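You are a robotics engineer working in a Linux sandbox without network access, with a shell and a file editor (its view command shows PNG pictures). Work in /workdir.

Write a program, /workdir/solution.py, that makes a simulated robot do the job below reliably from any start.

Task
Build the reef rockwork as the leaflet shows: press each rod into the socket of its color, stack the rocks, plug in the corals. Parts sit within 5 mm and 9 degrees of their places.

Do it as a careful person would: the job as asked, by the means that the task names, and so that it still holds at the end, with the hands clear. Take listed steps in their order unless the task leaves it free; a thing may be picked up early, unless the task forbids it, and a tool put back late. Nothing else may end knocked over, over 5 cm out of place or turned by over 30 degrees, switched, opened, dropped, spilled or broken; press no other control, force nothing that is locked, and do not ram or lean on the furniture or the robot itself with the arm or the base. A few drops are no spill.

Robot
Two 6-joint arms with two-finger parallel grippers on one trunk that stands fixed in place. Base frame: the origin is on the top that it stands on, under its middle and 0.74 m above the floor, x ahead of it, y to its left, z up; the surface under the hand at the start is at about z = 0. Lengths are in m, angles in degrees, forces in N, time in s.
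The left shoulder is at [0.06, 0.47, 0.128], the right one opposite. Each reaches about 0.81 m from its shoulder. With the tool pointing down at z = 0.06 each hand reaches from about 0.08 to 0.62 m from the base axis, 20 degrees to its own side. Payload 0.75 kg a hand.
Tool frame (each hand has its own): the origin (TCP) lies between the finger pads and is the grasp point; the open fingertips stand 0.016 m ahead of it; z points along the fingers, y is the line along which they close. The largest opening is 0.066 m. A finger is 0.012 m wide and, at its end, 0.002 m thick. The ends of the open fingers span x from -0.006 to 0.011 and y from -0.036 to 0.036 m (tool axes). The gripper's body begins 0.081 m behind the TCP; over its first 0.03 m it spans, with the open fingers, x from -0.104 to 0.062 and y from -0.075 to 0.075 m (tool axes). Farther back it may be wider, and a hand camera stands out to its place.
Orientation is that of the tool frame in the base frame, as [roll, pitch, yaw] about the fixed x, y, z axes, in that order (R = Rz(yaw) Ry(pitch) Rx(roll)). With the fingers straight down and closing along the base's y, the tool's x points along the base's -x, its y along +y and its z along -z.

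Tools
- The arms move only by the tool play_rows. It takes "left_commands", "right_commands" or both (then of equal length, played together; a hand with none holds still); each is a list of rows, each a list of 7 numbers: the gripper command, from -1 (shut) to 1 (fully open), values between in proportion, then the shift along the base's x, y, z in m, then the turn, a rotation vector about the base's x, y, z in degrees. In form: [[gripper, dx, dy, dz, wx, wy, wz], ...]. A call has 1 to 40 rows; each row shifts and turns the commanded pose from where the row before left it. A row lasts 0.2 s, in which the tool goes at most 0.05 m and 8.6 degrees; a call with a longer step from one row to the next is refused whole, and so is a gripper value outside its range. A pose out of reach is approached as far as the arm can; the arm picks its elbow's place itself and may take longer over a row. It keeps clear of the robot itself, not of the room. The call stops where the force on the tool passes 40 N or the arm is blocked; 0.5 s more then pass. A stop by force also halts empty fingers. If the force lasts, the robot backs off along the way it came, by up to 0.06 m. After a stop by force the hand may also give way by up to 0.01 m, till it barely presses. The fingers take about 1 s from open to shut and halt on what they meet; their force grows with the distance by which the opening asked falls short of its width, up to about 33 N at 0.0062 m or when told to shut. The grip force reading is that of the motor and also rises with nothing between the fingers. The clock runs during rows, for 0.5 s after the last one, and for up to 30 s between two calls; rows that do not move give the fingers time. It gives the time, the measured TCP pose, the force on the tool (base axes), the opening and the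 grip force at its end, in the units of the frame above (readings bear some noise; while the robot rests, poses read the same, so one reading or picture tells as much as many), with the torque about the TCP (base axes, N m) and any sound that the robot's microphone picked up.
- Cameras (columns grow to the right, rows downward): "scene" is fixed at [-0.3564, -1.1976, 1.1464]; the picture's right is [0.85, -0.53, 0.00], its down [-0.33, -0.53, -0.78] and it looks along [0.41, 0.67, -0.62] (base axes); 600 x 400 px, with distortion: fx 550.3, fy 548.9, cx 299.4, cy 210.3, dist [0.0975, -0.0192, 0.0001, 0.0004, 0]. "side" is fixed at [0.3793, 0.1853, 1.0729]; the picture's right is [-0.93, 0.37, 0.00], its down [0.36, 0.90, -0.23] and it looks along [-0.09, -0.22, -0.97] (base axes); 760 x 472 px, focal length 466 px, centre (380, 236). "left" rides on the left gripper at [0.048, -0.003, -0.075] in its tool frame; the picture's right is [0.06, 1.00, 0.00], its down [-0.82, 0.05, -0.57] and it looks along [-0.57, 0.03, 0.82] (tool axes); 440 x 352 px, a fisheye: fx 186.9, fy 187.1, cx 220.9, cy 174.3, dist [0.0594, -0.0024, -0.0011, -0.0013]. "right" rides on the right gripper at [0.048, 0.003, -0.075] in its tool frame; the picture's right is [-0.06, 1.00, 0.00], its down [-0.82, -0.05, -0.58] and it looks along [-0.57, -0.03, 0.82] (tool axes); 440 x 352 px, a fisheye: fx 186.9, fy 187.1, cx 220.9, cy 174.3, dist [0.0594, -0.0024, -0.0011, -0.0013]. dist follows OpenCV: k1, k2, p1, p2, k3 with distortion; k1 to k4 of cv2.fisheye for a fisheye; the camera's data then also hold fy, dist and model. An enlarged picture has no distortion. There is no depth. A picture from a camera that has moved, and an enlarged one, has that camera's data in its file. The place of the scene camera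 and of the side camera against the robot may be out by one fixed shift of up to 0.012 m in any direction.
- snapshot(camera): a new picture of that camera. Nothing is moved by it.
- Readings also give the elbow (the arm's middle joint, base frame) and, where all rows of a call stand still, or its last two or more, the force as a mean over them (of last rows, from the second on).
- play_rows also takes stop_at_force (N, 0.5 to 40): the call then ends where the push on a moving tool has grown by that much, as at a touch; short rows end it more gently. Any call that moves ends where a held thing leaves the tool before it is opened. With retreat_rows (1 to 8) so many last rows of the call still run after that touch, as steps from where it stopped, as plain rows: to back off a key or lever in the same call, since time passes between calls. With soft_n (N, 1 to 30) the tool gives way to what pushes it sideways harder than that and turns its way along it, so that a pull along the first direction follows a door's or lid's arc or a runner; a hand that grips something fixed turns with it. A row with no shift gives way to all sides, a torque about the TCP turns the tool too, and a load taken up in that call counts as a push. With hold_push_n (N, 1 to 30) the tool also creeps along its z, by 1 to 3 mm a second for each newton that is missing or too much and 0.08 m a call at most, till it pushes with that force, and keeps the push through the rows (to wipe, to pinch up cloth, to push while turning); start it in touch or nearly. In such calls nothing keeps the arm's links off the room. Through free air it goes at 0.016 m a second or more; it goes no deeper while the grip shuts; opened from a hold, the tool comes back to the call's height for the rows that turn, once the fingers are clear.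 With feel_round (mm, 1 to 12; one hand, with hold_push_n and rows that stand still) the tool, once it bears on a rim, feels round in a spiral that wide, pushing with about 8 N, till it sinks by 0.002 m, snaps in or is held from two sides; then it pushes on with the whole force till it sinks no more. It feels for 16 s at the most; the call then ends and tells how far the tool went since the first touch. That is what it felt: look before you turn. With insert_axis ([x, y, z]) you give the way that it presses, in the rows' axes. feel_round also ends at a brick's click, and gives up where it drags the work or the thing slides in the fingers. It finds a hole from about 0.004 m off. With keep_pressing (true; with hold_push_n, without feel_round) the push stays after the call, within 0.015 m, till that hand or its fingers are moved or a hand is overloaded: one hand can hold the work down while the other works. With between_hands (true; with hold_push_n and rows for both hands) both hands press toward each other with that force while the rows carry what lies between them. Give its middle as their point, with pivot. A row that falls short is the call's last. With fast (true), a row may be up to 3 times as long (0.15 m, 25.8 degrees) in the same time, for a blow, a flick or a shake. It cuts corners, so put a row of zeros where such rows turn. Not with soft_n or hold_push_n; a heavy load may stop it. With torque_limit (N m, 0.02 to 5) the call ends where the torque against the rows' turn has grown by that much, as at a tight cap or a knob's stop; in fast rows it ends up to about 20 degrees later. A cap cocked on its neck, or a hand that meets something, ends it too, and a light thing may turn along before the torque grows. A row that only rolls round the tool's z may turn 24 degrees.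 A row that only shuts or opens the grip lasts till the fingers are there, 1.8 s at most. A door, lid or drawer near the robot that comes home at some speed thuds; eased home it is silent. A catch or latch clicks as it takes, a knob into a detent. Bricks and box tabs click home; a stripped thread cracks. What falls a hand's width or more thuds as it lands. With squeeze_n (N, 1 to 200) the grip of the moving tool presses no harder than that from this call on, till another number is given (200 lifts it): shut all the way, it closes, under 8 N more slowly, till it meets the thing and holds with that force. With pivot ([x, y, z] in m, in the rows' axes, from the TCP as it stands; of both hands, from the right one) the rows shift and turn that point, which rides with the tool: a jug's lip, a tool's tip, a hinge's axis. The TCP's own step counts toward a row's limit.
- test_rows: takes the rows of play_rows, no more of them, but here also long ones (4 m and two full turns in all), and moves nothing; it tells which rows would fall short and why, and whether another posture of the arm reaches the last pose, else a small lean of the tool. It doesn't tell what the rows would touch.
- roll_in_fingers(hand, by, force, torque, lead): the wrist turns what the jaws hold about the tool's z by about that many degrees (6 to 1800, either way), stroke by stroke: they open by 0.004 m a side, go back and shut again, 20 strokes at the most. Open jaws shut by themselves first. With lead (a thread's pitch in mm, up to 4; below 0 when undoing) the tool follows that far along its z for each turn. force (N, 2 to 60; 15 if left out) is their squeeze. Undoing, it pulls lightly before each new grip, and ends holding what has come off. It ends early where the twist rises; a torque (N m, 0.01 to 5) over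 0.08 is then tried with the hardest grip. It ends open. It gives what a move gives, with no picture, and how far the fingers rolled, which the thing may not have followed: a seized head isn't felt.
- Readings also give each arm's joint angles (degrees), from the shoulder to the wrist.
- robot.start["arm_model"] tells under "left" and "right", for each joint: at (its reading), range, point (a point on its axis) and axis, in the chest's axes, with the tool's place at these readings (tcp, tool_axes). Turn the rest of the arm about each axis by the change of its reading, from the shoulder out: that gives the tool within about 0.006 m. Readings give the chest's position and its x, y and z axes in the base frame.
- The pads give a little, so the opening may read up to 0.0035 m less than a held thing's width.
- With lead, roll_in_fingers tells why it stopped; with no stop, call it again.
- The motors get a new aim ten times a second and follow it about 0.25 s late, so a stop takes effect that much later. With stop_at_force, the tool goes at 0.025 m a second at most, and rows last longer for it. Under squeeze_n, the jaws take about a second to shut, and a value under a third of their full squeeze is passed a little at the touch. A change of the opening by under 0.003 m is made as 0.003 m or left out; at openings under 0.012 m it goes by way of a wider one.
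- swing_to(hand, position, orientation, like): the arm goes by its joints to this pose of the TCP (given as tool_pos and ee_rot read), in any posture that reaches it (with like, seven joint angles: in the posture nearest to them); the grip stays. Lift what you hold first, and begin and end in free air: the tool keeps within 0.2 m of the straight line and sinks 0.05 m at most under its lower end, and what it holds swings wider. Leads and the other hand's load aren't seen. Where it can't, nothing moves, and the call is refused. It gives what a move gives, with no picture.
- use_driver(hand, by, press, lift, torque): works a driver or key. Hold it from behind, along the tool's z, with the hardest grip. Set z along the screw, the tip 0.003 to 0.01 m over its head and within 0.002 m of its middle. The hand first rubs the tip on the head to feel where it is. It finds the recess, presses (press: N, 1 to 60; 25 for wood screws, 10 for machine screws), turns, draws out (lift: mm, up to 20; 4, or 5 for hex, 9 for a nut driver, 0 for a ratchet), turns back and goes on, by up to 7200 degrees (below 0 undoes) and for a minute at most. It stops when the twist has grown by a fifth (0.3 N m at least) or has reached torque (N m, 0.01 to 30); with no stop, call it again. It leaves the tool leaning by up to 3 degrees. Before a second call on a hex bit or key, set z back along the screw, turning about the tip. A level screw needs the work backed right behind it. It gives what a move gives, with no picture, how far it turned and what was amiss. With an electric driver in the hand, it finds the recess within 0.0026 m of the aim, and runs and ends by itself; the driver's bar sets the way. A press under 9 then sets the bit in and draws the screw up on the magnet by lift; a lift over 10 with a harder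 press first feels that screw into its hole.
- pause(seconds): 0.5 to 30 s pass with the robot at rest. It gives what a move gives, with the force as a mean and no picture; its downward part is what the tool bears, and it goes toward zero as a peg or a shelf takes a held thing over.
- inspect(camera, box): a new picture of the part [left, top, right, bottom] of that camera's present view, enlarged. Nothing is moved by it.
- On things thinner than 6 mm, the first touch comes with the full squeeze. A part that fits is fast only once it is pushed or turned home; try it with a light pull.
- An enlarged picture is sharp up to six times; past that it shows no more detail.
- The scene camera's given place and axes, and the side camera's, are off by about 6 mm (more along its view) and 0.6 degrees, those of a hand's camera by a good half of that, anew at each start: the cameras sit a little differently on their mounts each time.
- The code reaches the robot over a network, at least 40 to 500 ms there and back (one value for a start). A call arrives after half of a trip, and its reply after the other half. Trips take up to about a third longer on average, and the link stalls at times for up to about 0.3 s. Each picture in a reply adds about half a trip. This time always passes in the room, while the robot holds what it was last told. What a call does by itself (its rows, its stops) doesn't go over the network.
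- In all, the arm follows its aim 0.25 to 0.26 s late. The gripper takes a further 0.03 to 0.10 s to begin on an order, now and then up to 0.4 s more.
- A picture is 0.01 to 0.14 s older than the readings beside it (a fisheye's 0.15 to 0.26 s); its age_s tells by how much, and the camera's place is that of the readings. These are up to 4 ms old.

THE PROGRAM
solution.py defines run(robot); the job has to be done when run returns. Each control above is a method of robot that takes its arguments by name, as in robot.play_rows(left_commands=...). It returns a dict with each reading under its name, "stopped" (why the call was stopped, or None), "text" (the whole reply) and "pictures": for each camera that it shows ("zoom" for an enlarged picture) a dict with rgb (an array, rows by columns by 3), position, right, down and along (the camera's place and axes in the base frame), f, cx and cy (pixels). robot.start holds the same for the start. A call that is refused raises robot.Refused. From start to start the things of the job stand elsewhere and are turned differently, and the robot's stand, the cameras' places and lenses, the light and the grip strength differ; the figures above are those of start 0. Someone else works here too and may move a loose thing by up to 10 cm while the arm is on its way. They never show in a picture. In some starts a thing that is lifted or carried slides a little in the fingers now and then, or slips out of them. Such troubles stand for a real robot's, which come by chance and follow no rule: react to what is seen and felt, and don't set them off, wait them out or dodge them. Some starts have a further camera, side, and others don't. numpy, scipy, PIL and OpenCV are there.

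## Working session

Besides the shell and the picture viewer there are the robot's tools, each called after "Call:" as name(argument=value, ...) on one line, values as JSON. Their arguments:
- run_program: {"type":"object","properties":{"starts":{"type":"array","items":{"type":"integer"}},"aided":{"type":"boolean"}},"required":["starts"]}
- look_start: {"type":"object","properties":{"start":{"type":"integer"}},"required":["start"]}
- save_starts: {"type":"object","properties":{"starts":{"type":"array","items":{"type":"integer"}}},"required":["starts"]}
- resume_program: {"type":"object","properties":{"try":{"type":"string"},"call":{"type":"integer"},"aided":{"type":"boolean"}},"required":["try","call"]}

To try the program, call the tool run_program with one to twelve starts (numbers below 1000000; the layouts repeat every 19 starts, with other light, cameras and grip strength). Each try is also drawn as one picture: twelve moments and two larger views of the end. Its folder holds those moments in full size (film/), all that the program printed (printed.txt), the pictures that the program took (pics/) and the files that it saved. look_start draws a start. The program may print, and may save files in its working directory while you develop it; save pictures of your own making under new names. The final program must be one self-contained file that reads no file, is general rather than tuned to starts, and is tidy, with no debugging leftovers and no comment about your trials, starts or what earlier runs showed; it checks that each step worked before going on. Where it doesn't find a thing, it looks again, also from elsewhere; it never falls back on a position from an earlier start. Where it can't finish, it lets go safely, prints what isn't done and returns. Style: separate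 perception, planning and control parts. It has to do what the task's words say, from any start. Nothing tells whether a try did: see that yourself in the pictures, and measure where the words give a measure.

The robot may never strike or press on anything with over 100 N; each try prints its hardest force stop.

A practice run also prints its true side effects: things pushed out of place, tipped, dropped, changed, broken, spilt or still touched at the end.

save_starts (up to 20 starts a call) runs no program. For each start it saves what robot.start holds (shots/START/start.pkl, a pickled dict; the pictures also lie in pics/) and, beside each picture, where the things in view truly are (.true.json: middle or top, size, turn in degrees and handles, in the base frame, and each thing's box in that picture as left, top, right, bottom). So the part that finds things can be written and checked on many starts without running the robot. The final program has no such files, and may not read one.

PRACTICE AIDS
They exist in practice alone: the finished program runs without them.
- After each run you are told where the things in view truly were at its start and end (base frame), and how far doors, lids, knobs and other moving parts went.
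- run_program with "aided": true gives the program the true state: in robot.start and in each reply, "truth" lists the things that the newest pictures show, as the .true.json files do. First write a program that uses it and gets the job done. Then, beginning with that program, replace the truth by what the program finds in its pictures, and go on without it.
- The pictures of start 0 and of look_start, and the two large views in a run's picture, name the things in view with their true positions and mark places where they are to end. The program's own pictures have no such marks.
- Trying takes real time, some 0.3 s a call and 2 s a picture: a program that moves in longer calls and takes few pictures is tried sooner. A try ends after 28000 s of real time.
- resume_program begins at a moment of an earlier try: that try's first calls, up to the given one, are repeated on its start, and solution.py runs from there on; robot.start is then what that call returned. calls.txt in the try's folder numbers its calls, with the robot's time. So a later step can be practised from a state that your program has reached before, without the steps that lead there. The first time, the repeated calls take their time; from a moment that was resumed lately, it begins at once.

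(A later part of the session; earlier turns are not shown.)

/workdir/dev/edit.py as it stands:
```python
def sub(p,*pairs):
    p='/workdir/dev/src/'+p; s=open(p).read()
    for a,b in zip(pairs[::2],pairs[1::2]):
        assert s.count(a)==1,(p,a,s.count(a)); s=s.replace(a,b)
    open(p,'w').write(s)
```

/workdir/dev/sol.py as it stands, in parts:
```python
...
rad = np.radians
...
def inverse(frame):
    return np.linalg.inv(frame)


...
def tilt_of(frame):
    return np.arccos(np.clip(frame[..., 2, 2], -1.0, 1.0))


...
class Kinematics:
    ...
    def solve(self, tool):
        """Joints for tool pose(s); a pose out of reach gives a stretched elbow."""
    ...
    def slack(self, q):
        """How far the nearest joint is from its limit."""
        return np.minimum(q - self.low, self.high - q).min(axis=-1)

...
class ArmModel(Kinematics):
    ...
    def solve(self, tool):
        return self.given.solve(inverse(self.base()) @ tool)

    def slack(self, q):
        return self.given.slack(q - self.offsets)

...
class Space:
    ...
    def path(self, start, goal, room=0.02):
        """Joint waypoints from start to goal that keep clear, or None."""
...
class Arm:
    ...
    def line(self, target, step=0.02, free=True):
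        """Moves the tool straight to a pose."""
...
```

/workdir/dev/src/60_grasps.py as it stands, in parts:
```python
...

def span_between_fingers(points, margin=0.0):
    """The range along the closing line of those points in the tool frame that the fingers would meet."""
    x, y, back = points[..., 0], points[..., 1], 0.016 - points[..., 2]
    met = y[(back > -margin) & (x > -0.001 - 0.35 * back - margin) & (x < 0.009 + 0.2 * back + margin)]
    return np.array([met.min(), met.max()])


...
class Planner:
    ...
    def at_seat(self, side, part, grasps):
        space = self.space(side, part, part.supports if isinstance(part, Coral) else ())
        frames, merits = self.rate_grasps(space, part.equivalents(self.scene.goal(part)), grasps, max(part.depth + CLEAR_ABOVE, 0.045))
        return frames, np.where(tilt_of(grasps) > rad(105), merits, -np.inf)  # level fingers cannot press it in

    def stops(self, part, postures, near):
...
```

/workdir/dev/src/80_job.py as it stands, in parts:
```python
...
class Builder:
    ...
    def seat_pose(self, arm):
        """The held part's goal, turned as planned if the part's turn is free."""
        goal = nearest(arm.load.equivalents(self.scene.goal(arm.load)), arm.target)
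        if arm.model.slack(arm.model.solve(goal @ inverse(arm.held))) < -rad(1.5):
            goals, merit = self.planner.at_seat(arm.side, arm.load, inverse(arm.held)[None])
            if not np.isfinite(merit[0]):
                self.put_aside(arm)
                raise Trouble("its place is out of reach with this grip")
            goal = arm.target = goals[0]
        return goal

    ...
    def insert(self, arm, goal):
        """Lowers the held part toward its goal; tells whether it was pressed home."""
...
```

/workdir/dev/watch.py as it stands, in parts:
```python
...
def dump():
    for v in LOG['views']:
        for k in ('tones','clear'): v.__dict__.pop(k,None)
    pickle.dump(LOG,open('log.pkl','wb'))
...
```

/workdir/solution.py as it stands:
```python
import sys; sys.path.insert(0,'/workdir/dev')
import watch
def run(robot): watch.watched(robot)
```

```bash
cd /workdir && cat > /tmp/e.py <<'E'
import sys; sys.path.insert(0,'/workdir/dev')
from edit import sub
sub('60_grasps.py',
'''        return frames, np.where(tilt_of(grasps) > rad(105), merits, -np.inf)  # level fingers cannot press it in
''','''        return frames, np.where(from_above(grasps), merits, -np.inf)
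''',
'''def span_between_fingers(''','''def from_above(grasp):
    """Whether the fingers point down steeply enough to press an upright part in."""
    return tilt_of(grasp) > rad(105)


def span_between_fingers(''')
sub('80_job.py',
'''        if arm.model.slack(arm.model.solve(goal @ inverse(arm.held))) < -rad(1.5):
            goals, merit''','''        if arm.model.slack(arm.model.solve(goal @ inverse(arm.held))) < -rad(1.5) or not from_above(arm.held):
            goals, merit''')
E
python3 /tmp/e.py && python3 dev/build.py && cat dev/build.py && cat dev/src/00_head.py dev/src/10_kit.py | cut -c1-170
```

```text
import glob,sys
src='\n\n'.join(open(f).read() for f in sorted(glob.glob('/workdir/dev/src/*.py')))
open('/workdir/dev/sol.py','w').write(src)
if len(sys.argv)>1: open('/workdir/solution.py','w').write(src)
"""Builds the reef rockwork: rods into their sockets, rocks onto the rods, corals into the rocks."""

import itertools
import time
from dataclasses import dataclass, replace
from functools import cached_property, lru_cache

import cv2
import numpy as np
from scipy.interpolate import CubicSpline
from scipy.ndimage import gaussian_filter1d, uniform_filter1d
from scipy.optimize import least_squares
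from scipy.spatial.transform import Rotation
# =============================================================================
# The kit and the gripper (lengths in m)
# =============================================================================

FULL_GAP = 0.066
PLATE_SIZE = (0.31, 0.12, 0.018)
HOLDER_SIZE = (0.17, 0.06, 0.01)
COLLAR_X, COLLAR_TOP = (-0.055, 0.0, 0.055), 0.028
LEAFLET_SIZE = (0.42, 0.193, 0.265)
SOCKET_X = {"orange": -0.095, "yellow": 0.015, "green": 0.105}
SOCKETS = np.array([(x, 0.0, PLATE_SIZE[2]) for x in SOCKET_X.values()])
SOCKET_DEPTH = 0.012
RING_RADIUS = 0.0131
ROD_RADIUS = 0.005
HOLE_RADIUS = 0.0063
ROCK_BEVEL = 0.0015  # a rock's edges show this much lower than its faces
DISC_RADIUS, DISC_BOTTOM, DISC_TOP = 0.0131, 0.015, 0.0235

# Colours as log(red / green), log(blue / green) and log brightness over that of the table.
TONES = {
    "table": (-0.196, -0.124, 0.0), "wood": (0.11, -0.21, 0.4), "plug": (0.04, -0.03, 0.3),
    "plate": (-0.02, 0.02, -0.2), "white": (0.0, -0.04, 0.6), "beige": (0.12, -0.29, 0.25),
    "purple": (0.27, 0.46, -0.1), "pink": (0.34, 0.13, 0.25), "grey": (-0.04, 0.05, -0.05),
    "orange": (0.68, -0.72, -0.05), "yellow": (0.12, -1.0, 0.0), "green": (-0.66, -0.75, -0.2),
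    "teal": (-0.95, -0.03, -0.35)}

# Each rock's outline at six levels: 32 radii round it, in 1/200 of its half size (hexadecimal).
ROCK_LEVELS = (0.0, 0.14, 0.36, 0.62, 0.85, 1.0)
ROCK_OUTLINES = {
    "white rock":
        "97918d88827b77787d7f8083888f9695989995938e8f97979692959d9d9a9797"
        "a8a7a6a4a4a49c989997979ba1a7adb2b1ada6a6a7abb0acaba2abb4adaba5a5"
        "b9c5c5cfcbc5b2b3b2b1b9bbc6c6cbc8bebeb6b3b9bdbbb8b6b2b5c0c5c9bdb3"
        "cbcfcbc2bdb4b3c2c3bdc2c4cacdcbc9c1beb9bbc1cecfc0c4cdc7c3d1d2c9ca"
        "c9c4c0c4b8abacb5bfbdb2b4bcbcbebabcc0bfb6bdc4c5c1c3cac6b6b5b8c8c9"
        "b9b7b6b4a99aa3a5a1a4a4a6a8a6a3a7adacaba9a9adadadaeb2b6aca2a7afb4",
    "beige rock":
        "919090908584827f817c797f898d909391909394979a9a98928d8e8c888a8c90"
        "aeb1bac1b2a29a9a9a9496a4a9b0b6b4b1aeaeb2b5b5b0afaea3a6b4b3aeacad"
        "b9c3c9cbc8b3a7b3afacb2b6bbc5c5c1bab6b5bbbfbfb9b8b8bbbdc5c7ccc6ba"
        "cccdcdc2bfb1b7c0c1c0bbc1c7cdc4c5c2c0c3cfced0cfc6cad1d0c9c9d2d0cf"
        "cecccdc1aea9acb2bcb9b1b6babcbec2c3c2c2bec4cac9c2c8cbcbbeb7b7c3ca"
        "b7b9b8aea29da19fa0a2a4a5a8a9a9a7b1afb0aeb2b1b1afaeb1b2aba5a4acaf",
    "purple rock":
        "9592949b9d9a97918d8d8d8a8b8b8b8a898e8b8485888b99a6a6a1a0a09f9c98"
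        "b6b4b3b7bcbbbdb7b8c0b5aaa59fa9a8a8ababa19fa7a7bcc0bdbfc0c0c6c2b9"
        "c3b8b4bbc3cad9d3d0cac1b5b5b7b9c5c7bfc0c0c0c2b7bbc3bebac0cccfcac9"
        "b7b9c0bbbbbdbebfbfc3bbb7b5b9bec6cdcec2c3cecbc3bfc1c2c3c0b9b6b6b5"
        "b7bac2bebcb3b2b4bcb5aeaaaba9abb8b8b9b5b1b5c1c9c1c0c3c5bfb9b3a8b0"
        "989f9f9f9d9d9f9ba09fa2989a9c979d99949da0a1a7a9adadada8a8a8a29a94",
    "long arch rock":
        "b0b0b3b5af9d87726b7078818893a0abb3b2ab926e503f3c43546b7e8b98a4ad"
        "babac2c8cac1a683788a9eafb7b8bbbbbbb8bab1977a655e637b9aaeb7babdbf"
        "c8c8ccd8e8efca9d8ba7d6eeefdad2ccc8c7ccd8d7bda18d89a7d5ecf0d9d2cc"
        "c2c9c6d3e7e9cca386a6d6eff2dbc7bebec8c6d2eaeacea587a6d2f2f2dbc7c4"
        "bfbac3cde2d9b18d788eb7f0f3dccec3c1bcc7d0ddd3b48e7a8eb8f1f4dccdc4"
        "bdbec4cdd5bc9069535f91cde7d5c9c1bdbec5cdd8c2916b586394d1e8d4c9c1",
    "pink rock":
        "84828484807e858b8889929b988f91949594959896918f918f9099a29a8c8485"
        "a39e9b999c9ea8b2aaadbbb9aca2a1aaaeafb7bab6b8acaeaeb0bdc2bbaca4a9"
        "b4b9afa6a7acbcc8cfcccdc8bab2b4b5bac9cecac8ccc8c6bcc6cfcec9c5c0bb"
        "c9c4b7aeb0b5c3caced1d1d0c3b1b2b0bdc8c6c1bec5c3c5b9bfc6c7c3c0c7cd"
        "c4bbb6b1b1b4b8bdbdc1bebdada8afb3b1b8bcb5b7b8b4b2afb2bdc1b9bbc8cc"
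        "afadaba9aaaba59fa5aca1a89f9e9c9a9aa0a7a7a89fa1aaaaa9acadb0b1b0af",
    "grey rock":
        "8e878688898e97958f8a8783888c8a8b8b8c8881828886828792999c9d9c9993"
        "a7a6a9a8adbabdbebabbb4abafacadb1b3b2b6b1ada7a8a5abb4b7b3b4bab6ad"
        "b2b0aeb3bac5d0cdd1c9b8b0b0b1bac2ccc8c8beb9b5b6b6b8c3c6c0bdc5c0b6"
        "b6bbb0afbbc6ccc8c4b6aaabb4c5c3c0c4bfbec0c1c4c0bbbcbdbbbbb0aab1b2"
        "c2c6b8aeb5bfc2b3a79e9daeb2bfbbbcc7c0babec2c7c7c3c4c0b5bcc3bbb2bc"
        "b3b0a79da5a6a6a1999d939f9e9fa0acb0b4aeacb0b8b9b5b5b3afb0b2a79faf"}
```

```bash
cd /workdir && awk '$1>=715' runs/046_start1081/trace.txt | grep -v END | cut -c1-200 | head -70
```

```text
 720 1341  down [ 1.   0.2 -1. ] 0:8(1.1 0.1 -1.0) 5:11(1.2 0.1 -1.0) 10:13(1.2 0.2 -1.4) 15:18(1.0 0.5 -3.0) 15:20(1.1 0.5 -3.0) 20:24(1.1 0.5 -3.0) 24:26(1.1 0.6 -3.0) 28:29(1.2 0.7 -2.9) 0:0(0.5 0.
 726 1351  plugged orange polyp coral a0.72 s0.86 n151 d [ 0.6  0.9 -0.2] err [ 3.3 -2.6 -0.2] tilt 0/1 [193, 194]
 726 1351  check True 1.1 -0.2 0.1 TRUE [ 0.8 -0.9  0. ] t1
 726 1351 == green brain coral real 1582
 726 1351  carry right pitch 38 roll 0  1s
 732 1369  track green brain coral a0.14 s1.00 n161 d [ 3.1  1.3 -1.1] err [-85.2  47.4  17.4] tilt 0/103 [195, 196]
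 732 1369 locate green brain coral None  0s [195, 196]
 732 1369 PRINT green brain coral: it is not where it was
 735 1376 == green brain coral real 1600
 769 1433 locate green brain coral a0.85 s0.81 n317 err [-0.5 -2.9  1.1] tilt 102/103 5s 
 769 1433  plugged green brain coral None [197, 198, 199, 200, 201, 202, 203, 204, 205, 206, 207, 208, 209, 210, 211, 212]
 769 1433  carry right pitch 68 roll 0  0s
 773 1449  track green brain coral a0.94 s1.00 n200 d [ 1.  -0.5 -0.2] err [ 0.8 -3.3  0.2] tilt 104/103 [213, 214]
 773 1449  track holder a0.93 s0.59 n136 d [ 5.  -1.6 -0.6]  [213, 214]
 773 1449  carry right pitch 100 roll 0 STOP [315. -15.] 2s
 776 1456  close a0.98 s1.00 n96 d [ 0.6  0.4 -0.2] err [ 1.2 -3.   0.3] tilt 103/103 215
 778 1460  settle [-0.6 -0.7  0.2]
 782 1465  held a1.00 s0.49 n48 gap 24.3 d [ 1.2 -0.1 -0.5] [ 0.  -0.4  0.4] err [ 1.  -3.4  1.2] tilt 102/102 216
 784 1472  held a1.00 s0.48 n47 gap 24.3 d [ 1.2 -0.1 -0.2] [ 0.1 -0.4  0.4] err [ 1.8 -3.5  1.4] tilt 101/101 217
 790 1480  down [ 0.5 -0.4 13.6] 0:-0(1.6 -0.9 11.6) 0:-1(0.0 -1.4 6.2) 0:4(1.2 -0.5 3.5) 0:10(1.7 -1.0 2.7) 0:2(1.6 -1.2 2.7)
 792 1484 == green brain coral real 1697
 792 1484  carry left pitch 68 roll 0  1s
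 798 1500  track green brain coral a0.94 s1.00 n196 d [ 1.7  1.7 -0.2] err [ 3.5 -3.8 -0.8] tilt 101/103 [218, 219]
 798 1500  track plate a0.70 s0.38 n499 d [-0.2  0.3  0. ] err [ 3.1 -1.9  0. ] tilt 0/0 yaw -1 [218, 219]
 798 1500  carry left pitch 68 roll 0  1s
 801 1506  close a1.00 s1.00 n102 d [-1.   1.3  1.3] err [ 2.8 -2.8  0.5] tilt 101/103 220
 805 1514  settle [-0.5 -1.1  0.6]
 810 1521  held a1.00 s0.59 n61 gap 24.3 d [-0.8 -0.2 -1.8] [-0.   0.6 -0.1] err [ 3.4 -2.2  1.5] tilt 101/102 221
 814 1532  plate a0.91 s0.21 n287 err [ 2.8 -1.5  0. ] tilt 0/0 yaw -1 [222, 223]
 814 1532  built grey rock a0.90 s0.84 n232 d [ 0.1 -0.1  0.2] err [ 5.6 -1.9  0.5] tilt 0/0 yaw -1 [222, 223]
 817 1536  held a0.90 s0.60 n62 gap 24.3 d [-0.8 -0.1 -1.7] [ 0.1  0.6 -0.3] err [ 5.7 -2.3  0.5] tilt 1/1 225
 820 1542  settle [ 0.1 -0.5  1.1]
 839 1564  down [ 0.1 -0.5 20.1] 0:2(0.2 -0.4 17.0) 0:1(-0.1 -0.2 13.8) 0:5(0.3 -0.1 13.3) 5:6(1.0 0.7 9.0) 0:6(0.7 0.3 8.8) 5:7(1.3 0.9 5.7) 0:6(1.2 0.6 5.2) 5:7(1.4 0.5 1.7) 0:5(1.0 0.1 1.4) 5:12(1.
 845 1573  plugged green brain coral a0.92 s0.82 n145 d [-1.7 -1.1  0.5] err [ 3.7 -2.4 -0. ] tilt 1/0 [226, 227]
 845 1573  check True 2.1 0.5 0.9 TRUE [-1.4 -0.2  0.5] t0
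 849 1579  built teal staghorn coral a0.87 s0.66 n150 d [ 1.8 -0.4 -0.4] err [ 3.2 -2.7 -0.5] tilt 0/0 [228, 229]
 849 1579  built orange polyp coral a0.77 s0.88 n154 d [ 0.2 -0.6  0.1] err [ 3.1 -2.5 -0.2] tilt 0/1 [228, 229]
 849 1579  built green brain coral a0.92 s0.95 n164 d [ 0.  -0.1  0.5] err [ 3.7 -2.5  0.5] tilt 1/0 [228, 229]
 850 1587 PRINT The rockwork is built.
```

```bash
cd /workdir; cat dev/src/20_geometry.py dev/src/22_block.py dev/src/25_camera.py
```

```text
# =============================================================================
# Geometry: poses are 4x4 matrices, angles are radians
# =============================================================================

UP = np.array([0.0, 0.0, 1.0])
DOWN = np.diag([-1.0, 1.0, -1.0])
rad = np.radians


def turn(vector):
    return Rotation.from_rotvec(vector).as_matrix()


def turn_vector(matrix):
    return Rotation.from_matrix(matrix).as_rotvec()


def about(axis, angle):
    """Rotation(s) about the coordinate axis 0, 1 or 2."""
    first, second = (axis + 1) % 3, (axis + 2) % 3
    result = np.zeros(np.shape(angle) + (3, 3))
    result[..., axis, axis] = 1.0
    result[..., first, first] = result[..., second, second] = np.cos(angle)
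    result[..., second, first], result[..., first, second] = np.sin(angle), -np.sin(angle)
    return result


def pose(position=(0.0, 0.0, 0.0), rotation=np.eye(3)):
    shape = np.broadcast_shapes(np.shape(position)[:-1], np.shape(rotation)[:-2])
    result = np.zeros(shape + (4, 4))
    result[..., :3, :3] = rotation
    result[..., :3, 3] = position
    result[..., 3, 3] = 1.0
    return result


def flat_pose(x, y, yaw, z=0.0):
    return pose((x, y, z), about(2, yaw))


def inverse(frame):
    return np.linalg.inv(frame)


def apply(frame, points):
    """Points (n, 3) of a frame, or of a stack of frames, in the parent frame."""
    points = np.asarray(points, float)
    if points.ndim == 1:
        return frame[..., :3, :3] @ points + frame[..., :3, 3]
    return points @ np.swapaxes(frame[..., :3, :3], -1, -2) + frame[..., None, :3, 3]


def shifted(frame, shift):
    result = frame.copy()
    result[..., :3, 3] += shift
    return result


def nudged(frame, step, pivot=None):
    """The frame shifted by step[:3] and turned by step[3:] about a point of the parent frame."""
    pivot = frame[:3, 3] if pivot is None else pivot
    rotation = turn(step[3:6])
    return pose(pivot + step[:3] + rotation @ (frame[:3, 3] - pivot), rotation @ frame[:3, :3])


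def difference(start, end):
    """The step that nudged() needs to take one frame to the other."""
    return np.r_[end[:3, 3] - start[:3, 3], turn_vector(end[:3, :3] @ start[:3, :3].T)]


def nearest(frames, frame):
    """The one of several frames that is turned most like the given one."""
    return frames[np.argmax(np.einsum("nij,ij->n", frames[:, :3, :3], frame[:3, :3]))]


def norm(vectors):
    return np.linalg.norm(vectors, axis=-1)


def unit(vectors):
    return vectors / (norm(vectors)[..., None] + 1e-12)


def wrap(angle):
    return (angle + np.pi) % (2 * np.pi) - np.pi


def heading_of(vector):
    return np.arctan2(vector[..., 1], vector[..., 0])


def tilt_of(frame):
    return np.arccos(np.clip(frame[..., 2, 2], -1.0, 1.0))


def circle(radius, z=0.0, count=48):
    angles = np.arange(count) * 2 * np.pi / count
    return np.c_[radius * np.cos(angles), radius * np.sin(angles), np.full(count, z)]


def hand_rotation(heading, pitch=0.0, roll=0.0):
    """Fingers down, the camera looking along the heading; pitch tips the fingers that way too."""
    return about(2, heading) @ about(1, -np.asarray(pitch)) @ about(0, roll) @ DOWN


class Kinematics:
    """Closed-form model of one arm.

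    Its joint vector holds the waist's heading, the angles of the upper arm from the vertical
    and of the forearm from the upper arm, the forearm's roll, and the wrist's pitch and roll.
    """

    def __init__(self, model, chest):
        points = np.array(model["point"]) + chest
        self.shoulder = points[1]
        self.upper = norm(points[3] - points[1])
        self.fore = norm(points[5] - points[3])
        self.hand = norm(np.array(model["tcp"]) + chest - points[5])
        arm = points[3] - points[1]
        crank = np.arctan2(norm(arm[:2]), arm[2])
        crank *= np.sign(arm[:2] @ (points[5] - points[1])[:2])
        crank -= rad(model["at"][1])
        limits = rad(np.delete(np.array(model["range"], float), 2, axis=0))
        limits += np.array([0.0, crank, -crank, 0.0, 0.0, 0.0])[:, None]
        self.stops = limits.T
        self.low, self.high = limits[:, 0] + rad(4), limits[:, 1] - rad(4)
        # Keep away from the stretched elbow and from the wrist's singular posture.
        self.low[2], self.low[4] = rad(16), rad(14)
        self.low[3], self.high[3] = rad(-115), rad(115)

    def links(self, q):
        """Elbow, wrist and tool pose."""
        q = np.asarray(q)
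        waist = about(2, q[..., 0])
        forearm = waist @ about(1, q[..., 1] + q[..., 2])
        elbow = self.shoulder + self.upper * (waist @ about(1, q[..., 1]))[..., 2]
        wrist = elbow + self.fore * forearm[..., 2]
        tool = forearm @ about(2, q[..., 3]) @ about(1, q[..., 4]) @ about(2, q[..., 5])
        return elbow, wrist, pose(wrist + self.hand * tool[..., 2], tool)

    def forward(self, q):
        return self.links(q)[2]

    def solve(self, tool):
        """Joints for tool pose(s); a pose out of reach gives a stretched elbow."""
        reach = tool[..., :3, 3] - self.hand * tool[..., :3, 2] - self.shoulder
        waist = heading_of(reach)
        cosine = (norm(reach) ** 2 - self.upper ** 2 - self.fore ** 2) / (2 * self.upper * self.fore)
        elbow = np.arccos(np.clip(cosine, -1.0, 1.0))
        upper = np.arctan2(norm(reach[..., :2]), reach[..., 2]) - np.arctan2(
            self.fore * np.sin(elbow), self.upper + self.fore * np.cos(elbow))
        rest = np.swapaxes(about(2, waist) @ about(1, upper + elbow), -1, -2) @ tool[..., :3, :3]
        return np.stack([waist, upper, elbow,
                         np.arctan2(rest[..., 1, 2], rest[..., 0, 2]),
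                         np.arccos(np.clip(rest[..., 2, 2], -1.0, 1.0)),
                         np.arctan2(rest[..., 2, 1], -rest[..., 2, 0])], axis=-1)

    def slack(self, q):
        """How far the nearest joint is from its limit."""
        return np.minimum(q - self.low, self.high - q).min(axis=-1)

    def jacobian(self, q):
        here = self.forward(q)
        return np.array([difference(here, moved) for moved in self.forward(q + 1e-5 * np.eye(6))]).T / 1e-5
@dataclass
class Block:
    """A box of the given half sizes, grown by a radius."""
    frame: np.ndarray
    half: tuple
    radius: float = 0.0

    def local(self, points):
        return (points - self.frame[:3, 3]) @ self.frame[:3, :3]

    def distance(self, points):
        excess = np.abs(self.local(points)) - self.half
        return norm(np.maximum(excess, 0.0)) + np.minimum(excess.max(axis=-1), 0.0) - self.radius

    def hides(self, points, eye):
        """Whether the lines of sight to the points pass through the block, taken with sharp corners."""
        start, half = self.local(points), np.add(self.half, self.radius)
        crossings = (np.array([-half, half])[:, None] - start) / (self.local(eye) - start + 1e-12)
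        enter, leave = crossings.min(axis=0).max(axis=1), crossings.max(axis=0).min(axis=1)
        return (enter < leave) & (leave > 0) & (enter < 1)

    def corners(self):
        half = np.add(self.half, self.radius)
        return apply(self.frame, box_corners(-half, half))


def capsule(start, end, radius):
    start, end = np.asarray(start, float), np.asarray(end, float)
    rotation = Rotation.align_vectors([end - start], [UP])[0].as_matrix()
    return Block(pose((start + end) / 2, rotation), (0.0, 0.0, norm(end - start) / 2), radius)


def box_corners(low, high):
    return np.array(list(itertools.product(*zip(low, high))))


def lathe(*profile, count=32):
    """Points on a body of revolution, from pairs of radius and height."""
    return np.vstack([circle(radius, z, count) for radius, z in profile])
class Lens:
    """Maps between camera-frame directions and pixels (the first pixel's middle is 0.5, 0.5)."""

    def __init__(self, picture):
        self.focal = np.array([picture["f"], picture.get("fy", picture["f"])], float)
        self.centre = np.array([picture["cx"], picture["cy"]], float)
        self.size = np.array(picture["rgb"].shape[1::-1])
        self.fisheye = picture.get("model") == "fisheye"
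        self.angles = np.linspace(0.0, 1.75, 400)
        if self.fisheye:
            terms = self.angles[:, None] ** np.array([2, 4, 6, 8])
            self.radii = self.angles * (1 + terms @ np.array(picture["dist"][:4]))

    def project(self, points):
        if not self.fisheye:
            return points[..., :2] / np.maximum(points[..., 2:], 1e-3) * self.focal + self.centre
        radius = np.interp(np.arctan2(norm(points[..., :2]), points[..., 2]), self.angles, self.radii)
        return unit(points[..., :2]) * radius[..., None] * self.focal + self.centre

    def rays(self, pixels):
        flat = (np.asarray(pixels, float) - self.centre) / self.focal
        angle = np.interp(norm(flat), self.radii, self.angles) if self.fisheye else np.arctan(norm(flat))
        return np.concatenate([unit(flat) * np.sin(angle)[..., None], np.cos(angle)[..., None]], axis=-1)

    def shows(self, pixels, margin=0.0):
        return np.all((pixels > margin) & (pixels < self.size - margin), axis=-1)

    def silhouette(self, clouds):
        """Mask of the pixels that convex bodies cover, given as points in the camera's frame."""
        mask = np.zeros(self.size[::-1], np.uint8)
        shares = np.linspace(0.0, 1.0, 7)[:, None, None, None]
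        for cloud in clouds:
            if len(cloud) <= 8:  # the lens bends long edges
                cloud = (cloud[:, None] * shares + cloud[None] * (1 - shares)).reshape(-1, 3)
            cloud = cloud[unit(cloud)[:, 2] > 0.05]
            if len(cloud):
                cv2.fillConvexPoly(mask, cv2.convexHull(np.clip(self.project(cloud), -2e4, 2e4).astype(np.int32)), 1)
        return mask


def camera_of(picture):
    """The camera's pose as the robot reports it."""
    left, _, right = np.linalg.svd(np.c_[picture["right"], picture["down"], picture["along"]])
    return pose(picture["position"], left @ right)


def tool_of(reply, side):
    """The tool's pose as the robot reports it."""
    return pose(reply[side + "_tool_pos"],
                Rotation.from_euler("xyz", reply[side + "_ee_rot"], degrees=True).as_matrix())


class ArmModel(Kinematics):
    """An arm's kinematics with its hand camera and the corrections found by calibration."""

    def __init__(self, start, side):
        super().__init__(start["arm_model"][side], np.array(start["chest position"]))
        self.given = Kinematics(start["arm_model"][side], np.array(start["chest position"]))  # as the robot reckons
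        self.side = side
        self.outward = np.sign(self.shoulder[1])
        self.lens = Lens(start["pictures"][side])
        self.given_mount = inverse(tool_of(start, side)) @ camera_of(start["pictures"][side])
        self.errors = np.zeros(17)  # six joint offsets, the camera's shift and turn, the base's shift and tilt
        self.cast = np.zeros(3, np.float32)  # undoes the camera's colour cast

    @property
    def offsets(self):
        return self.errors[:6]

    def mount(self, errors=None):
        return nudged(self.given_mount, (self.errors if errors is None else errors)[6:12])

    def base(self, errors=None):
        return nudged(pose(), np.r_[(self.errors if errors is None else errors)[12:], 0.0], self.shoulder)

    def links(self, q):
        base, (elbow, wrist, tool) = self.base(), self.given.links(q)
        return apply(base, elbow), apply(base, wrist), base @ tool

    def solve(self, tool):
        return self.given.solve(inverse(self.base()) @ tool)

    def slack(self, q):
        return self.given.slack(q - self.offsets)

    def camera(self, motors, errors=None):
        """True camera pose(s) for the motors' readings."""
        errors = self.errors if errors is None else errors
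        return self.base(errors) @ self.given.forward(motors + errors[:6]) @ self.mount(errors)

    def clear_pixels(self, lens, gap, load=None):
        """Mask of the pixels that show the room rather than the gripper, its load or the lens's rim."""
        bodies = gripper_corners(gap) + ([] if load is None else [load])
        mask = 1 - lens.silhouette([apply(inverse(self.mount()), body) for body in bodies])
        if lens.fisheye:
            rows, columns = np.indices(mask.shape)
            mask[(np.hypot(columns - lens.centre[0], rows - lens.centre[1]) > 208) | (rows > 315)] = 0
        return mask


def finger_spheres(gap):
    """Spheres (x, y, z, radius) in the tool frame that fill both wedge-shaped fingers."""
    spheres = []
    for z in (0.0135, 0.007, -0.001, -0.011, -0.023, -0.038, -0.056):
        back = (0.016 - z) / 0.085
        radius = np.clip(0.001 + 0.015 * back, 0.002, 0.011)
        for x in np.linspace(-0.003 - 0.033 * back + radius, 0.008 + 0.018 * back - radius, 3):
            spheres += [(x, side * (gap / 2 + 0.003 * back + radius), z, radius) for side in (-1, 1)]
    return np.array(spheres)


def gripper_corners(gap):
    """Corners of convex pieces, in the tool frame, that cover the fingers with a small margin."""
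    pieces = []
    for side, span in itertools.product((-1, 1), ((0.018, -0.01), (-0.01, -0.035), (-0.035, -0.066))):
        corners = []
        for z in span:
            back = (0.016 - z) / 0.085
            corners += [(x, side * (gap / 2 + y), z) for x in (-0.008 - 0.032 * back, 0.0125 + 0.017 * back)
                        for y in (-0.002 + 0.0045 * back, 0.005 + 0.034 * back)]
        pieces.append(np.array(corners))
    for side in (-1, 1):  # the sliders that carry them
        pieces.append(np.array(list(itertools.product(
            (-0.045, 0.018), (side * (gap / 2 + 0.012), side * (gap / 2 + 0.06)), (-0.045, -0.072)))))
    return pieces


def box_spheres(low, high, radius=0.009):
    """Spheres that cover the surface of a box."""
    low, high = np.add(low, radius / 2), np.subtract(high, radius / 2)
    axes = [np.linspace(a, b, int((b - a) / 0.028) + 2) for a, b in zip(low, high)]
    grid = np.array(list(itertools.product(*axes)))
    shell = grid[(np.isclose(grid, low) | np.isclose(grid, high)).any(axis=1)]
    return np.c_[shell, np.full(len(shell), radius)]


PALM_SPHERES = np.vstack([
    box_spheres((-0.034, -0.076, -0.112), (0.026, 0.076, -0.069)),    # the fingers' rail
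    box_spheres((0.036, -0.010, -0.099), (0.062, 0.010, -0.077)),     # the fisheye camera
    box_spheres((-0.125, -0.028, -0.140), (-0.068, 0.028, -0.085)),   # the camera housing opposite
    [(0.0, 0.0, z, 0.042) for z in (-0.13, -0.16, -0.2)]])            # the wrist
```

```bash
cd /workdir && python3 -m pyflakes dev/sol.py 2>&1 | head; python3 - <<'E'
import ast,re,collections
s=open('/workdir/dev/sol.py').read(); t=ast.parse(s)
names=[n.name for n in ast.walk(t) if isinstance(n,(ast.FunctionDef,ast.ClassDef))]
for n in t.body:
    if isinstance(n,ast.Assign):
        for x in n.targets:
            names+= [y.id for y in ast.walk(x) if isinstance(y,ast.Name)]
for n in sorted(set(names)):
    if len(re.findall(r'\b'+n+r'\b',s))<2: print('unused',n)
print(max(map(len,s.split('\n'))), sum(len(l)>130 for l in s.split('\n')), sum(len(l)>120 for l in s.split('\n')), len(s.split('\n')))
print([l for l in s.split('\n') if re.search(r'open\(|pickle|truth|debug|TODO|start \d|trial',l)])
E
```

```text
python3.13: No module named pyflakes
141 12 48 2737
[]
```

```bash
cd /workdir && grep -n '.\{126,\}' dev/src/*.py | cut -c9-200
```

```text
28_parts.py:64:        rings = [(socket + lathe((RING_RADIUS, -0.001), (RING_RADIUS, 0.001)), colour) for socket, colour in zip(SOCKETS, SOCKET_X)]
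28_parts.py:70:        own = super().contours(frame, eye) + [ring_contour(frame, socket, colour, eye) for socket, colour in zip(SOCKETS, SOCKET_X)]
28_parts.py:89:        self.shape += [Block(pose((x, 0.0, COLLAR_TOP / 2)), (0.003, 0.003, COLLAR_TOP / 2 - 0.009), 0.009) for x in COLLAR_X]
28_parts.py:205:            free = ~np.any([covered(points + 0.0007 * normals, other, eye) for other in pieces if other is not piece], axis=0)
40_plate.py:46:            fit = fit_pose(ring_contours(colour), [view], pose(rings[index]), (0.01, 0.01, 0.01, 0, 0, 0), (0.004, 0.004, 0.002))
40_plate.py:52:ERROR_SPREADS = np.r_[rad([1.0, 1.0, 1.0, 3.0, 3.0, 4.0]), 0.003, 0.003, 0.004, rad([0.35] * 3), 0.003, 0.003, 0.0015, rad([0.2] * 2)]
45_search.py:58:                total, weights = total + steepness * view.sample(like, pixels), weights + steepness * view.sample(mask, pixels)
45_search.py:100:    worth = [(view.shows(view.project(points[None])).mean() + 0.01) * unit(view.eye - middle)[2] / view.grain(middle) for view in views]
47_track.py:65:    steps = [np.r_[0, 0, 0, 0, pitch, 0] for pitch in pitches] + [np.r_[slide * held[:3, 2], 0, 0, 0] for slide in slides[1:]]
47_track.py:75:    fit = fit_pose(plate.contours, views, plate.frame, (0.004, 0.004, 0.0, 0.0, 0.0, 0.012), pivot=point, blocks=scene.hiding(plate))
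47_track.py:103:    return refuted(fit_pose(plate.contours, [view], plate.frame, np.full(6, 0.0005), (0.0015,), blocks=scene.hiding(plate)), 0.38)
47_track.py:116:        return convincing(fit_pose(ring_contours(part.colour), views, pose(scene.entries(part)[0]), np.full(6, 0.0005), (0.0015,)))
60_grasps.py:81:        found += [(pad_grasp((0, 0, DISC_TOP - 0.003), 0.0, way * pitch), 4.0) for way in (-1, 1) for pitch in (85, 100, 115, 128, 140, 150)]
60_grasps.py:171:        merit = 2 * np.sqrt(np.abs(clear) / 0.015) + slack / rad(20) + own / 0.008 - np.abs(postures[0]) @ (0, 0, 0, 0.3, 0, 0.1)
60_grasps.py:188:        frames, merits = self.rate_grasps(space, part.equivalents(self.scene.goal(part)), grasps, max(part.depth + CLEAR_ABOVE, 0.045))
60_grasps.py:276:            stop = self.nearest_stop(side, rock, grasp, self.models[side].shoulder * (5, 0.5, 0), rock.turned(rock.frame[:3, :3]))
60_grasps.py:286:        grasps = shared_grasps(rock, hand_rotation(np.repeat([0.0, np.pi], 5), rad(pitches)), [(0.65, 0), (1.0, 0), (0.0, 28)])
60_grasps.py:288:        usable = [np.ptp(span_between_fingers(apply(inverse(grasp), rock.cloud), 0.005)) < FULL_GAP - 0.006 for grasp in grasps]
60_grasps.py:320:        gaps = np.array([block.distance(apply(part.frame, part.cloud) + shifts[:, :, None]).min(axis=-1) for block in blocks])
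60_grasps.py:340:                worth = merits[usable] + np.min([self.rate_grasps(space, frame[None], grasps[usable], 0.04)[1] for frame in frames], axis=0)
60_grasps.py:342:                    options.append((worth.max() + 200 * gain, Carry(side, grasps[usable[np.argmax(worth)]], part.frame, frames[-1], False)))
70_arm.py:101:        tools = shifted(np.tile(self.model.forward(q), (9, 1, 1)), 0.002 * inward + np.outer(np.linspace(0.06, -0.004, 9), UP))
70_arm.py:104:        return "would fall short" not in self.robot.test_rows(**self._rows(given.forward(np.vstack([way, descent])), opening))["text"]
75_crew.py:133:                again = self.view_rings(self.take_turn(view.model.side), plate_through(rings), [view.motors + view.model.offsets])[0]
80_job.py:147:        arm.held[1, 3] -= span_between_fingers(apply(arm.held, part.surface)).mean() if isinstance(part, Rock) else arm.held[1, 3]
```

```bash
cd /workdir && cp dev/sol.py /tmp/before.py && cat > /tmp/wrap.py <<'E'
import glob,io,tokenize,re
LIMIT=120
def wrap(line):
    """Break a long line inside brackets, at the shallowest 'for' / comma."""
    if len(line)<=LIMIT or '"""' in line or '  #' in line: return [line]
    toks=[]
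    try:
        for t in tokenize.generate_tokens(io.StringIO(line.lstrip()+'\n').readline): toks.append(t)
    except Exception: pass
    ind=len(line)-len(line.lstrip()); stack=[]; cands=[]; prev=None
    for t in toks:
        col=t.start[1]+ind
        if t.start[0]>1 or not t.string.strip(): continue
        if stack and prev is not None:
            kind= 0 if t.string=='for' else 1 if prev.string==',' and not infor(toks,t) else None
            if kind is not None and col<=LIMIT and stack[-1]+len(line)-col<=LIMIT and col-stack[-1]>14:
                cands.append((len(stack),kind,-col if kind else col,col,stack[-1]))
        if t.type==tokenize.OP and t.string in '([{': stack.append(col+1)
        if t.type==tokenize.OP and t.string in ')]}':
            if stack: stack.pop()
            else: return [line]
        prev=t
    cands=[c for c in cands if c[0]<=2]
    if not cands: return [line]
    c=min(cands); return [line[:c[3]].rstrip(),' '*c[4]+line[c[3]:]]
def infor(toks,t):
    before=[x.string for x in toks[:toks.index(t)] if x.string in('for','in')]
    return bool(before) and before[-1]=='for'
for f in sorted(glob.glob('/workdir/dev/src/*.py')):
    L=open(f).read().split('\n'); out=[]
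    for l in L:
        w=wrap(l); out+=w
        if len(w)>1: print('\n'.join(x for x in w))
    open(f,'w').write('\n'.join(out))
E
cp -r dev/src dev/src_046; python3 /tmp/wrap.py; python3 dev/build.py; python3 -c "
import ast
print(ast.dump(ast.parse(open('/tmp/before.py').read()))==ast.dump(ast.parse(open('/workdir/dev/sol.py').read())))"; grep -n '.\{121,\}' dev/src/*.py | cut -c9-200
```

```text
        rings = [(socket + lathe((RING_RADIUS, -0.001), (RING_RADIUS, 0.001)), colour)
                 for socket, colour in zip(SOCKETS, SOCKET_X)]
        rocks = [(apply(frame, part.cloud), part.colour)
                 for part, frame in self.built(pose()) if isinstance(part, Rock)]
        own = super().contours(frame, eye) + [ring_contour(frame, socket, colour, eye)
                                              for socket, colour in zip(SOCKETS, SOCKET_X)]
        self.shape += [Block(pose((x, 0.0, COLLAR_TOP / 2)), (0.003, 0.003, COLLAR_TOP / 2 - 0.009), 0.009)
                       for x in COLLAR_X]
        super().__init__(name, colour, (2 * DISC_RADIUS, 2 * DISC_RADIUS, crown[-1][1]), [socket],
                         rock_top - DISC_BOTTOM)
        self.spheres = np.array([(0.0, 0.0, 0.005, 0.005), (0.0, 0.0, 0.022, 0.013),
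                                 (0.0, 0.0, self.height - 0.012, 0.013)])
            free = ~np.any([covered(points + 0.0007 * normals, other, eye) for other in pieces if other is not piece],
                           axis=0)
            contours.append(Contour(*rim_contour(frame, hole * (1, 1, facing > 0), HOLE_RADIUS, eye), dark, 0.0004,
                                    0.004))
        frames = [frame for angle in range(0, 360, 30)
                  for frame in self.turned(about(0, np.pi / 2) @ about(2, rad(angle)))]
def fit_pose(contours, views, guess, spreads, reaches=(0.008, 0.004, 0.002, 0.0015), axes=np.eye(3), pivot=None,
             blocks=()):
            fit = fit_pose(ring_contours(colour), [view], pose(rings[index]), (0.01, 0.01, 0.01, 0, 0, 0),
                           (0.004, 0.004, 0.002))
ERROR_SPREADS = np.r_[rad([1.0, 1.0, 1.0, 3.0, 3.0, 4.0]), 0.003, 0.003, 0.004, rad([0.35] * 3), 0.003, 0.003, 0.0015,
                      rad([0.2] * 2)]
            self.likes[colour] = [likeness(view.tones, colour) * mask
                                  for view, mask in zip(self.views, self.unexplained)]
    worth = [(view.shows(view.project(points[None])).mean() + 0.01) * unit(view.eye - middle)[2] / view.grain(middle)
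             for view in views]
    return fit_pose(part.contours, [view], guess, (0.004, 0.004, 0.002, lean, lean, 0.05),
                    (0.006, 0.003, 0.002, 0.0015),
    steps = [np.r_[0, 0, 0, 0, pitch, 0]
             for pitch in pitches] + [np.r_[slide * held[:3, 2], 0, 0, 0] for slide in slides[1:]]
    fit = fit_pose(plate.contours, views, plate.frame, (0.004, 0.004, 0.0, 0.0, 0.0, 0.012), pivot=point,
                   blocks=scene.hiding(plate))
    return refuted(fit_pose(plate.contours, [view], plate.frame, np.full(6, 0.0005), (0.0015,),
                            blocks=scene.hiding(plate)), 0.38)
        return convincing(fit_pose(ring_contours(part.colour), views, pose(scene.entries(part)[0]), np.full(6, 0.0005),
                                   (0.0015,)))
        found += [(pad_grasp((0, 0, DISC_TOP - 0.003), 0.0, way * pitch), 4.0)
                  for way in (-1, 1) for pitch in (85, 100, 115, 128, 140, 150)]
        return Space(self.models[side], self.standing([part, *touched]) + other_arm,
                     part.opening if gap is None else gap,
        frames, merits = self.rate_grasps(space, part.equivalents(self.scene.goal(part)), grasps,
                                          max(part.depth + CLEAR_ABOVE, 0.045))
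        spots = np.stack(np.meshgrid(np.arange(0.08, 0.52, 0.025), np.arange(-0.45, 0.46, 0.025), [0.01]),
                         -1).reshape(-1, 3)
            stop = self.nearest_stop(side, rock, grasp, self.models[side].shoulder * (5, 0.5, 0),
                                     rock.turned(rock.frame[:3, :3]))
        grasps = shared_grasps(rock, hand_rotation(np.repeat([0.0, np.pi], 5), rad(pitches)),
                               [(0.65, 0), (1.0, 0), (0.0, 28)])
        usable = [np.ptp(span_between_fingers(apply(inverse(grasp), rock.cloud), 0.005)) < FULL_GAP - 0.006
                  for grasp in grasps]
        slack = np.min([giver.slack(giver.solve(frames @ giving @ pose(-back * UP))) for back in (0.0, BACK_OUT)],
                       axis=0)
        gaps = np.array([block.distance(apply(part.frame, part.cloud) + shifts[:, :, None]).min(axis=-1)
                         for block in blocks])
        room = np.minimum(gaps.min(axis=0),
                          0.04) + 0.5 * np.minimum(headroom, 0.12) - 0.5 * np.maximum(reach - 0.42, 0.0)
                worth = merits[usable] + np.min([self.rate_grasps(space, frame[None], grasps[usable], 0.04)[1]
                                                 for frame in frames], axis=0)
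                    options.append((worth.max() + 200 * gain,
                                    Carry(side, grasps[usable[np.argmax(worth)]], part.frame, frames[-1], False)))
            options += [(merits[0], targets[0])
                        for targets, merits in zip(*self.at_stop(side, part, frames, grasp[None]))
        tools = shifted(np.tile(self.model.forward(q), (9, 1, 1)),
                        0.002 * inward + np.outer(np.linspace(0.06, -0.004, 9), UP))
        return "would fall short" not in self.robot.test_rows(**self._rows(given.forward(np.vstack([way, descent])),
                                                                           opening))["text"]
        return trunk_blocks(self.models) + arm_blocks(other.model, other.joints,
                                                      None if other.load is None else other.gap)
            plate = plate_through(np.median([rings for model, rings in seen if model is arm.model] or [seen[-1][1]],
                                            axis=0))
                again = self.view_rings(self.take_turn(view.model.side), plate_through(rings),
                                        [view.motors + view.model.offsets])[0]
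        fit = self.scene.engaged(part) and fit_placed(part, views, self.scene,
                                                      part.frame) or track(part, views, self.scene)
True
28_parts.py:148:        leans = np.array([0, -10, 10, -18, 18] if self.cramped else [0])  # these let the hand lean away from a neighbour
45_search.py:59:                total, weights = total + steepness * view.sample(like, pixels), weights + steepness * view.sample(mask, pixels)
47_track.py:97:    fit = max((fit_pose(part.contours, views, shifted(scene.goal(part), height * UP), (0.001, 0.001, 0.002, 0.02, 0.02, 0.0),
60_grasps.py:99:                     for share, twist in ways for end in (-1, 1) for rotation in about(2, end * rad(twist)) @ rotations])
60_grasps.py:116:    leans, ways, spins = rad(np.array(list(itertools.product((0, 14, 24, 34, 46), range(0, 360, 20), range(0, 360, 30))))).T
60_grasps.py:173:        merit = 2 * np.sqrt(np.abs(clear) / 0.015) + slack / rad(20) + own / 0.008 - np.abs(postures[0]) @ (0, 0, 0, 0.3, 0, 0.1)
60_grasps.py:297:        places = np.array(list(itertools.product(np.arange(0.2, 0.45, 0.06), np.arange(-0.24, 0.25, 0.08), (0.16, 0.22))))
75_crew.py:85:                posture = polar_posture(arm.model, *(stand + vary * self.generator.uniform(-1, 1, 4) * (15, 0.04, 0, 8)))
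80_job.py:148:        arm.held[1, 3] -= span_between_fingers(apply(arm.held, part.surface)).mean() if isinstance(part, Rock) else arm.held[1, 3]
80_job.py:270:        """Puts the held part on the table nearby, if need be as it lay or as it is held, or else on what is under it."""
```

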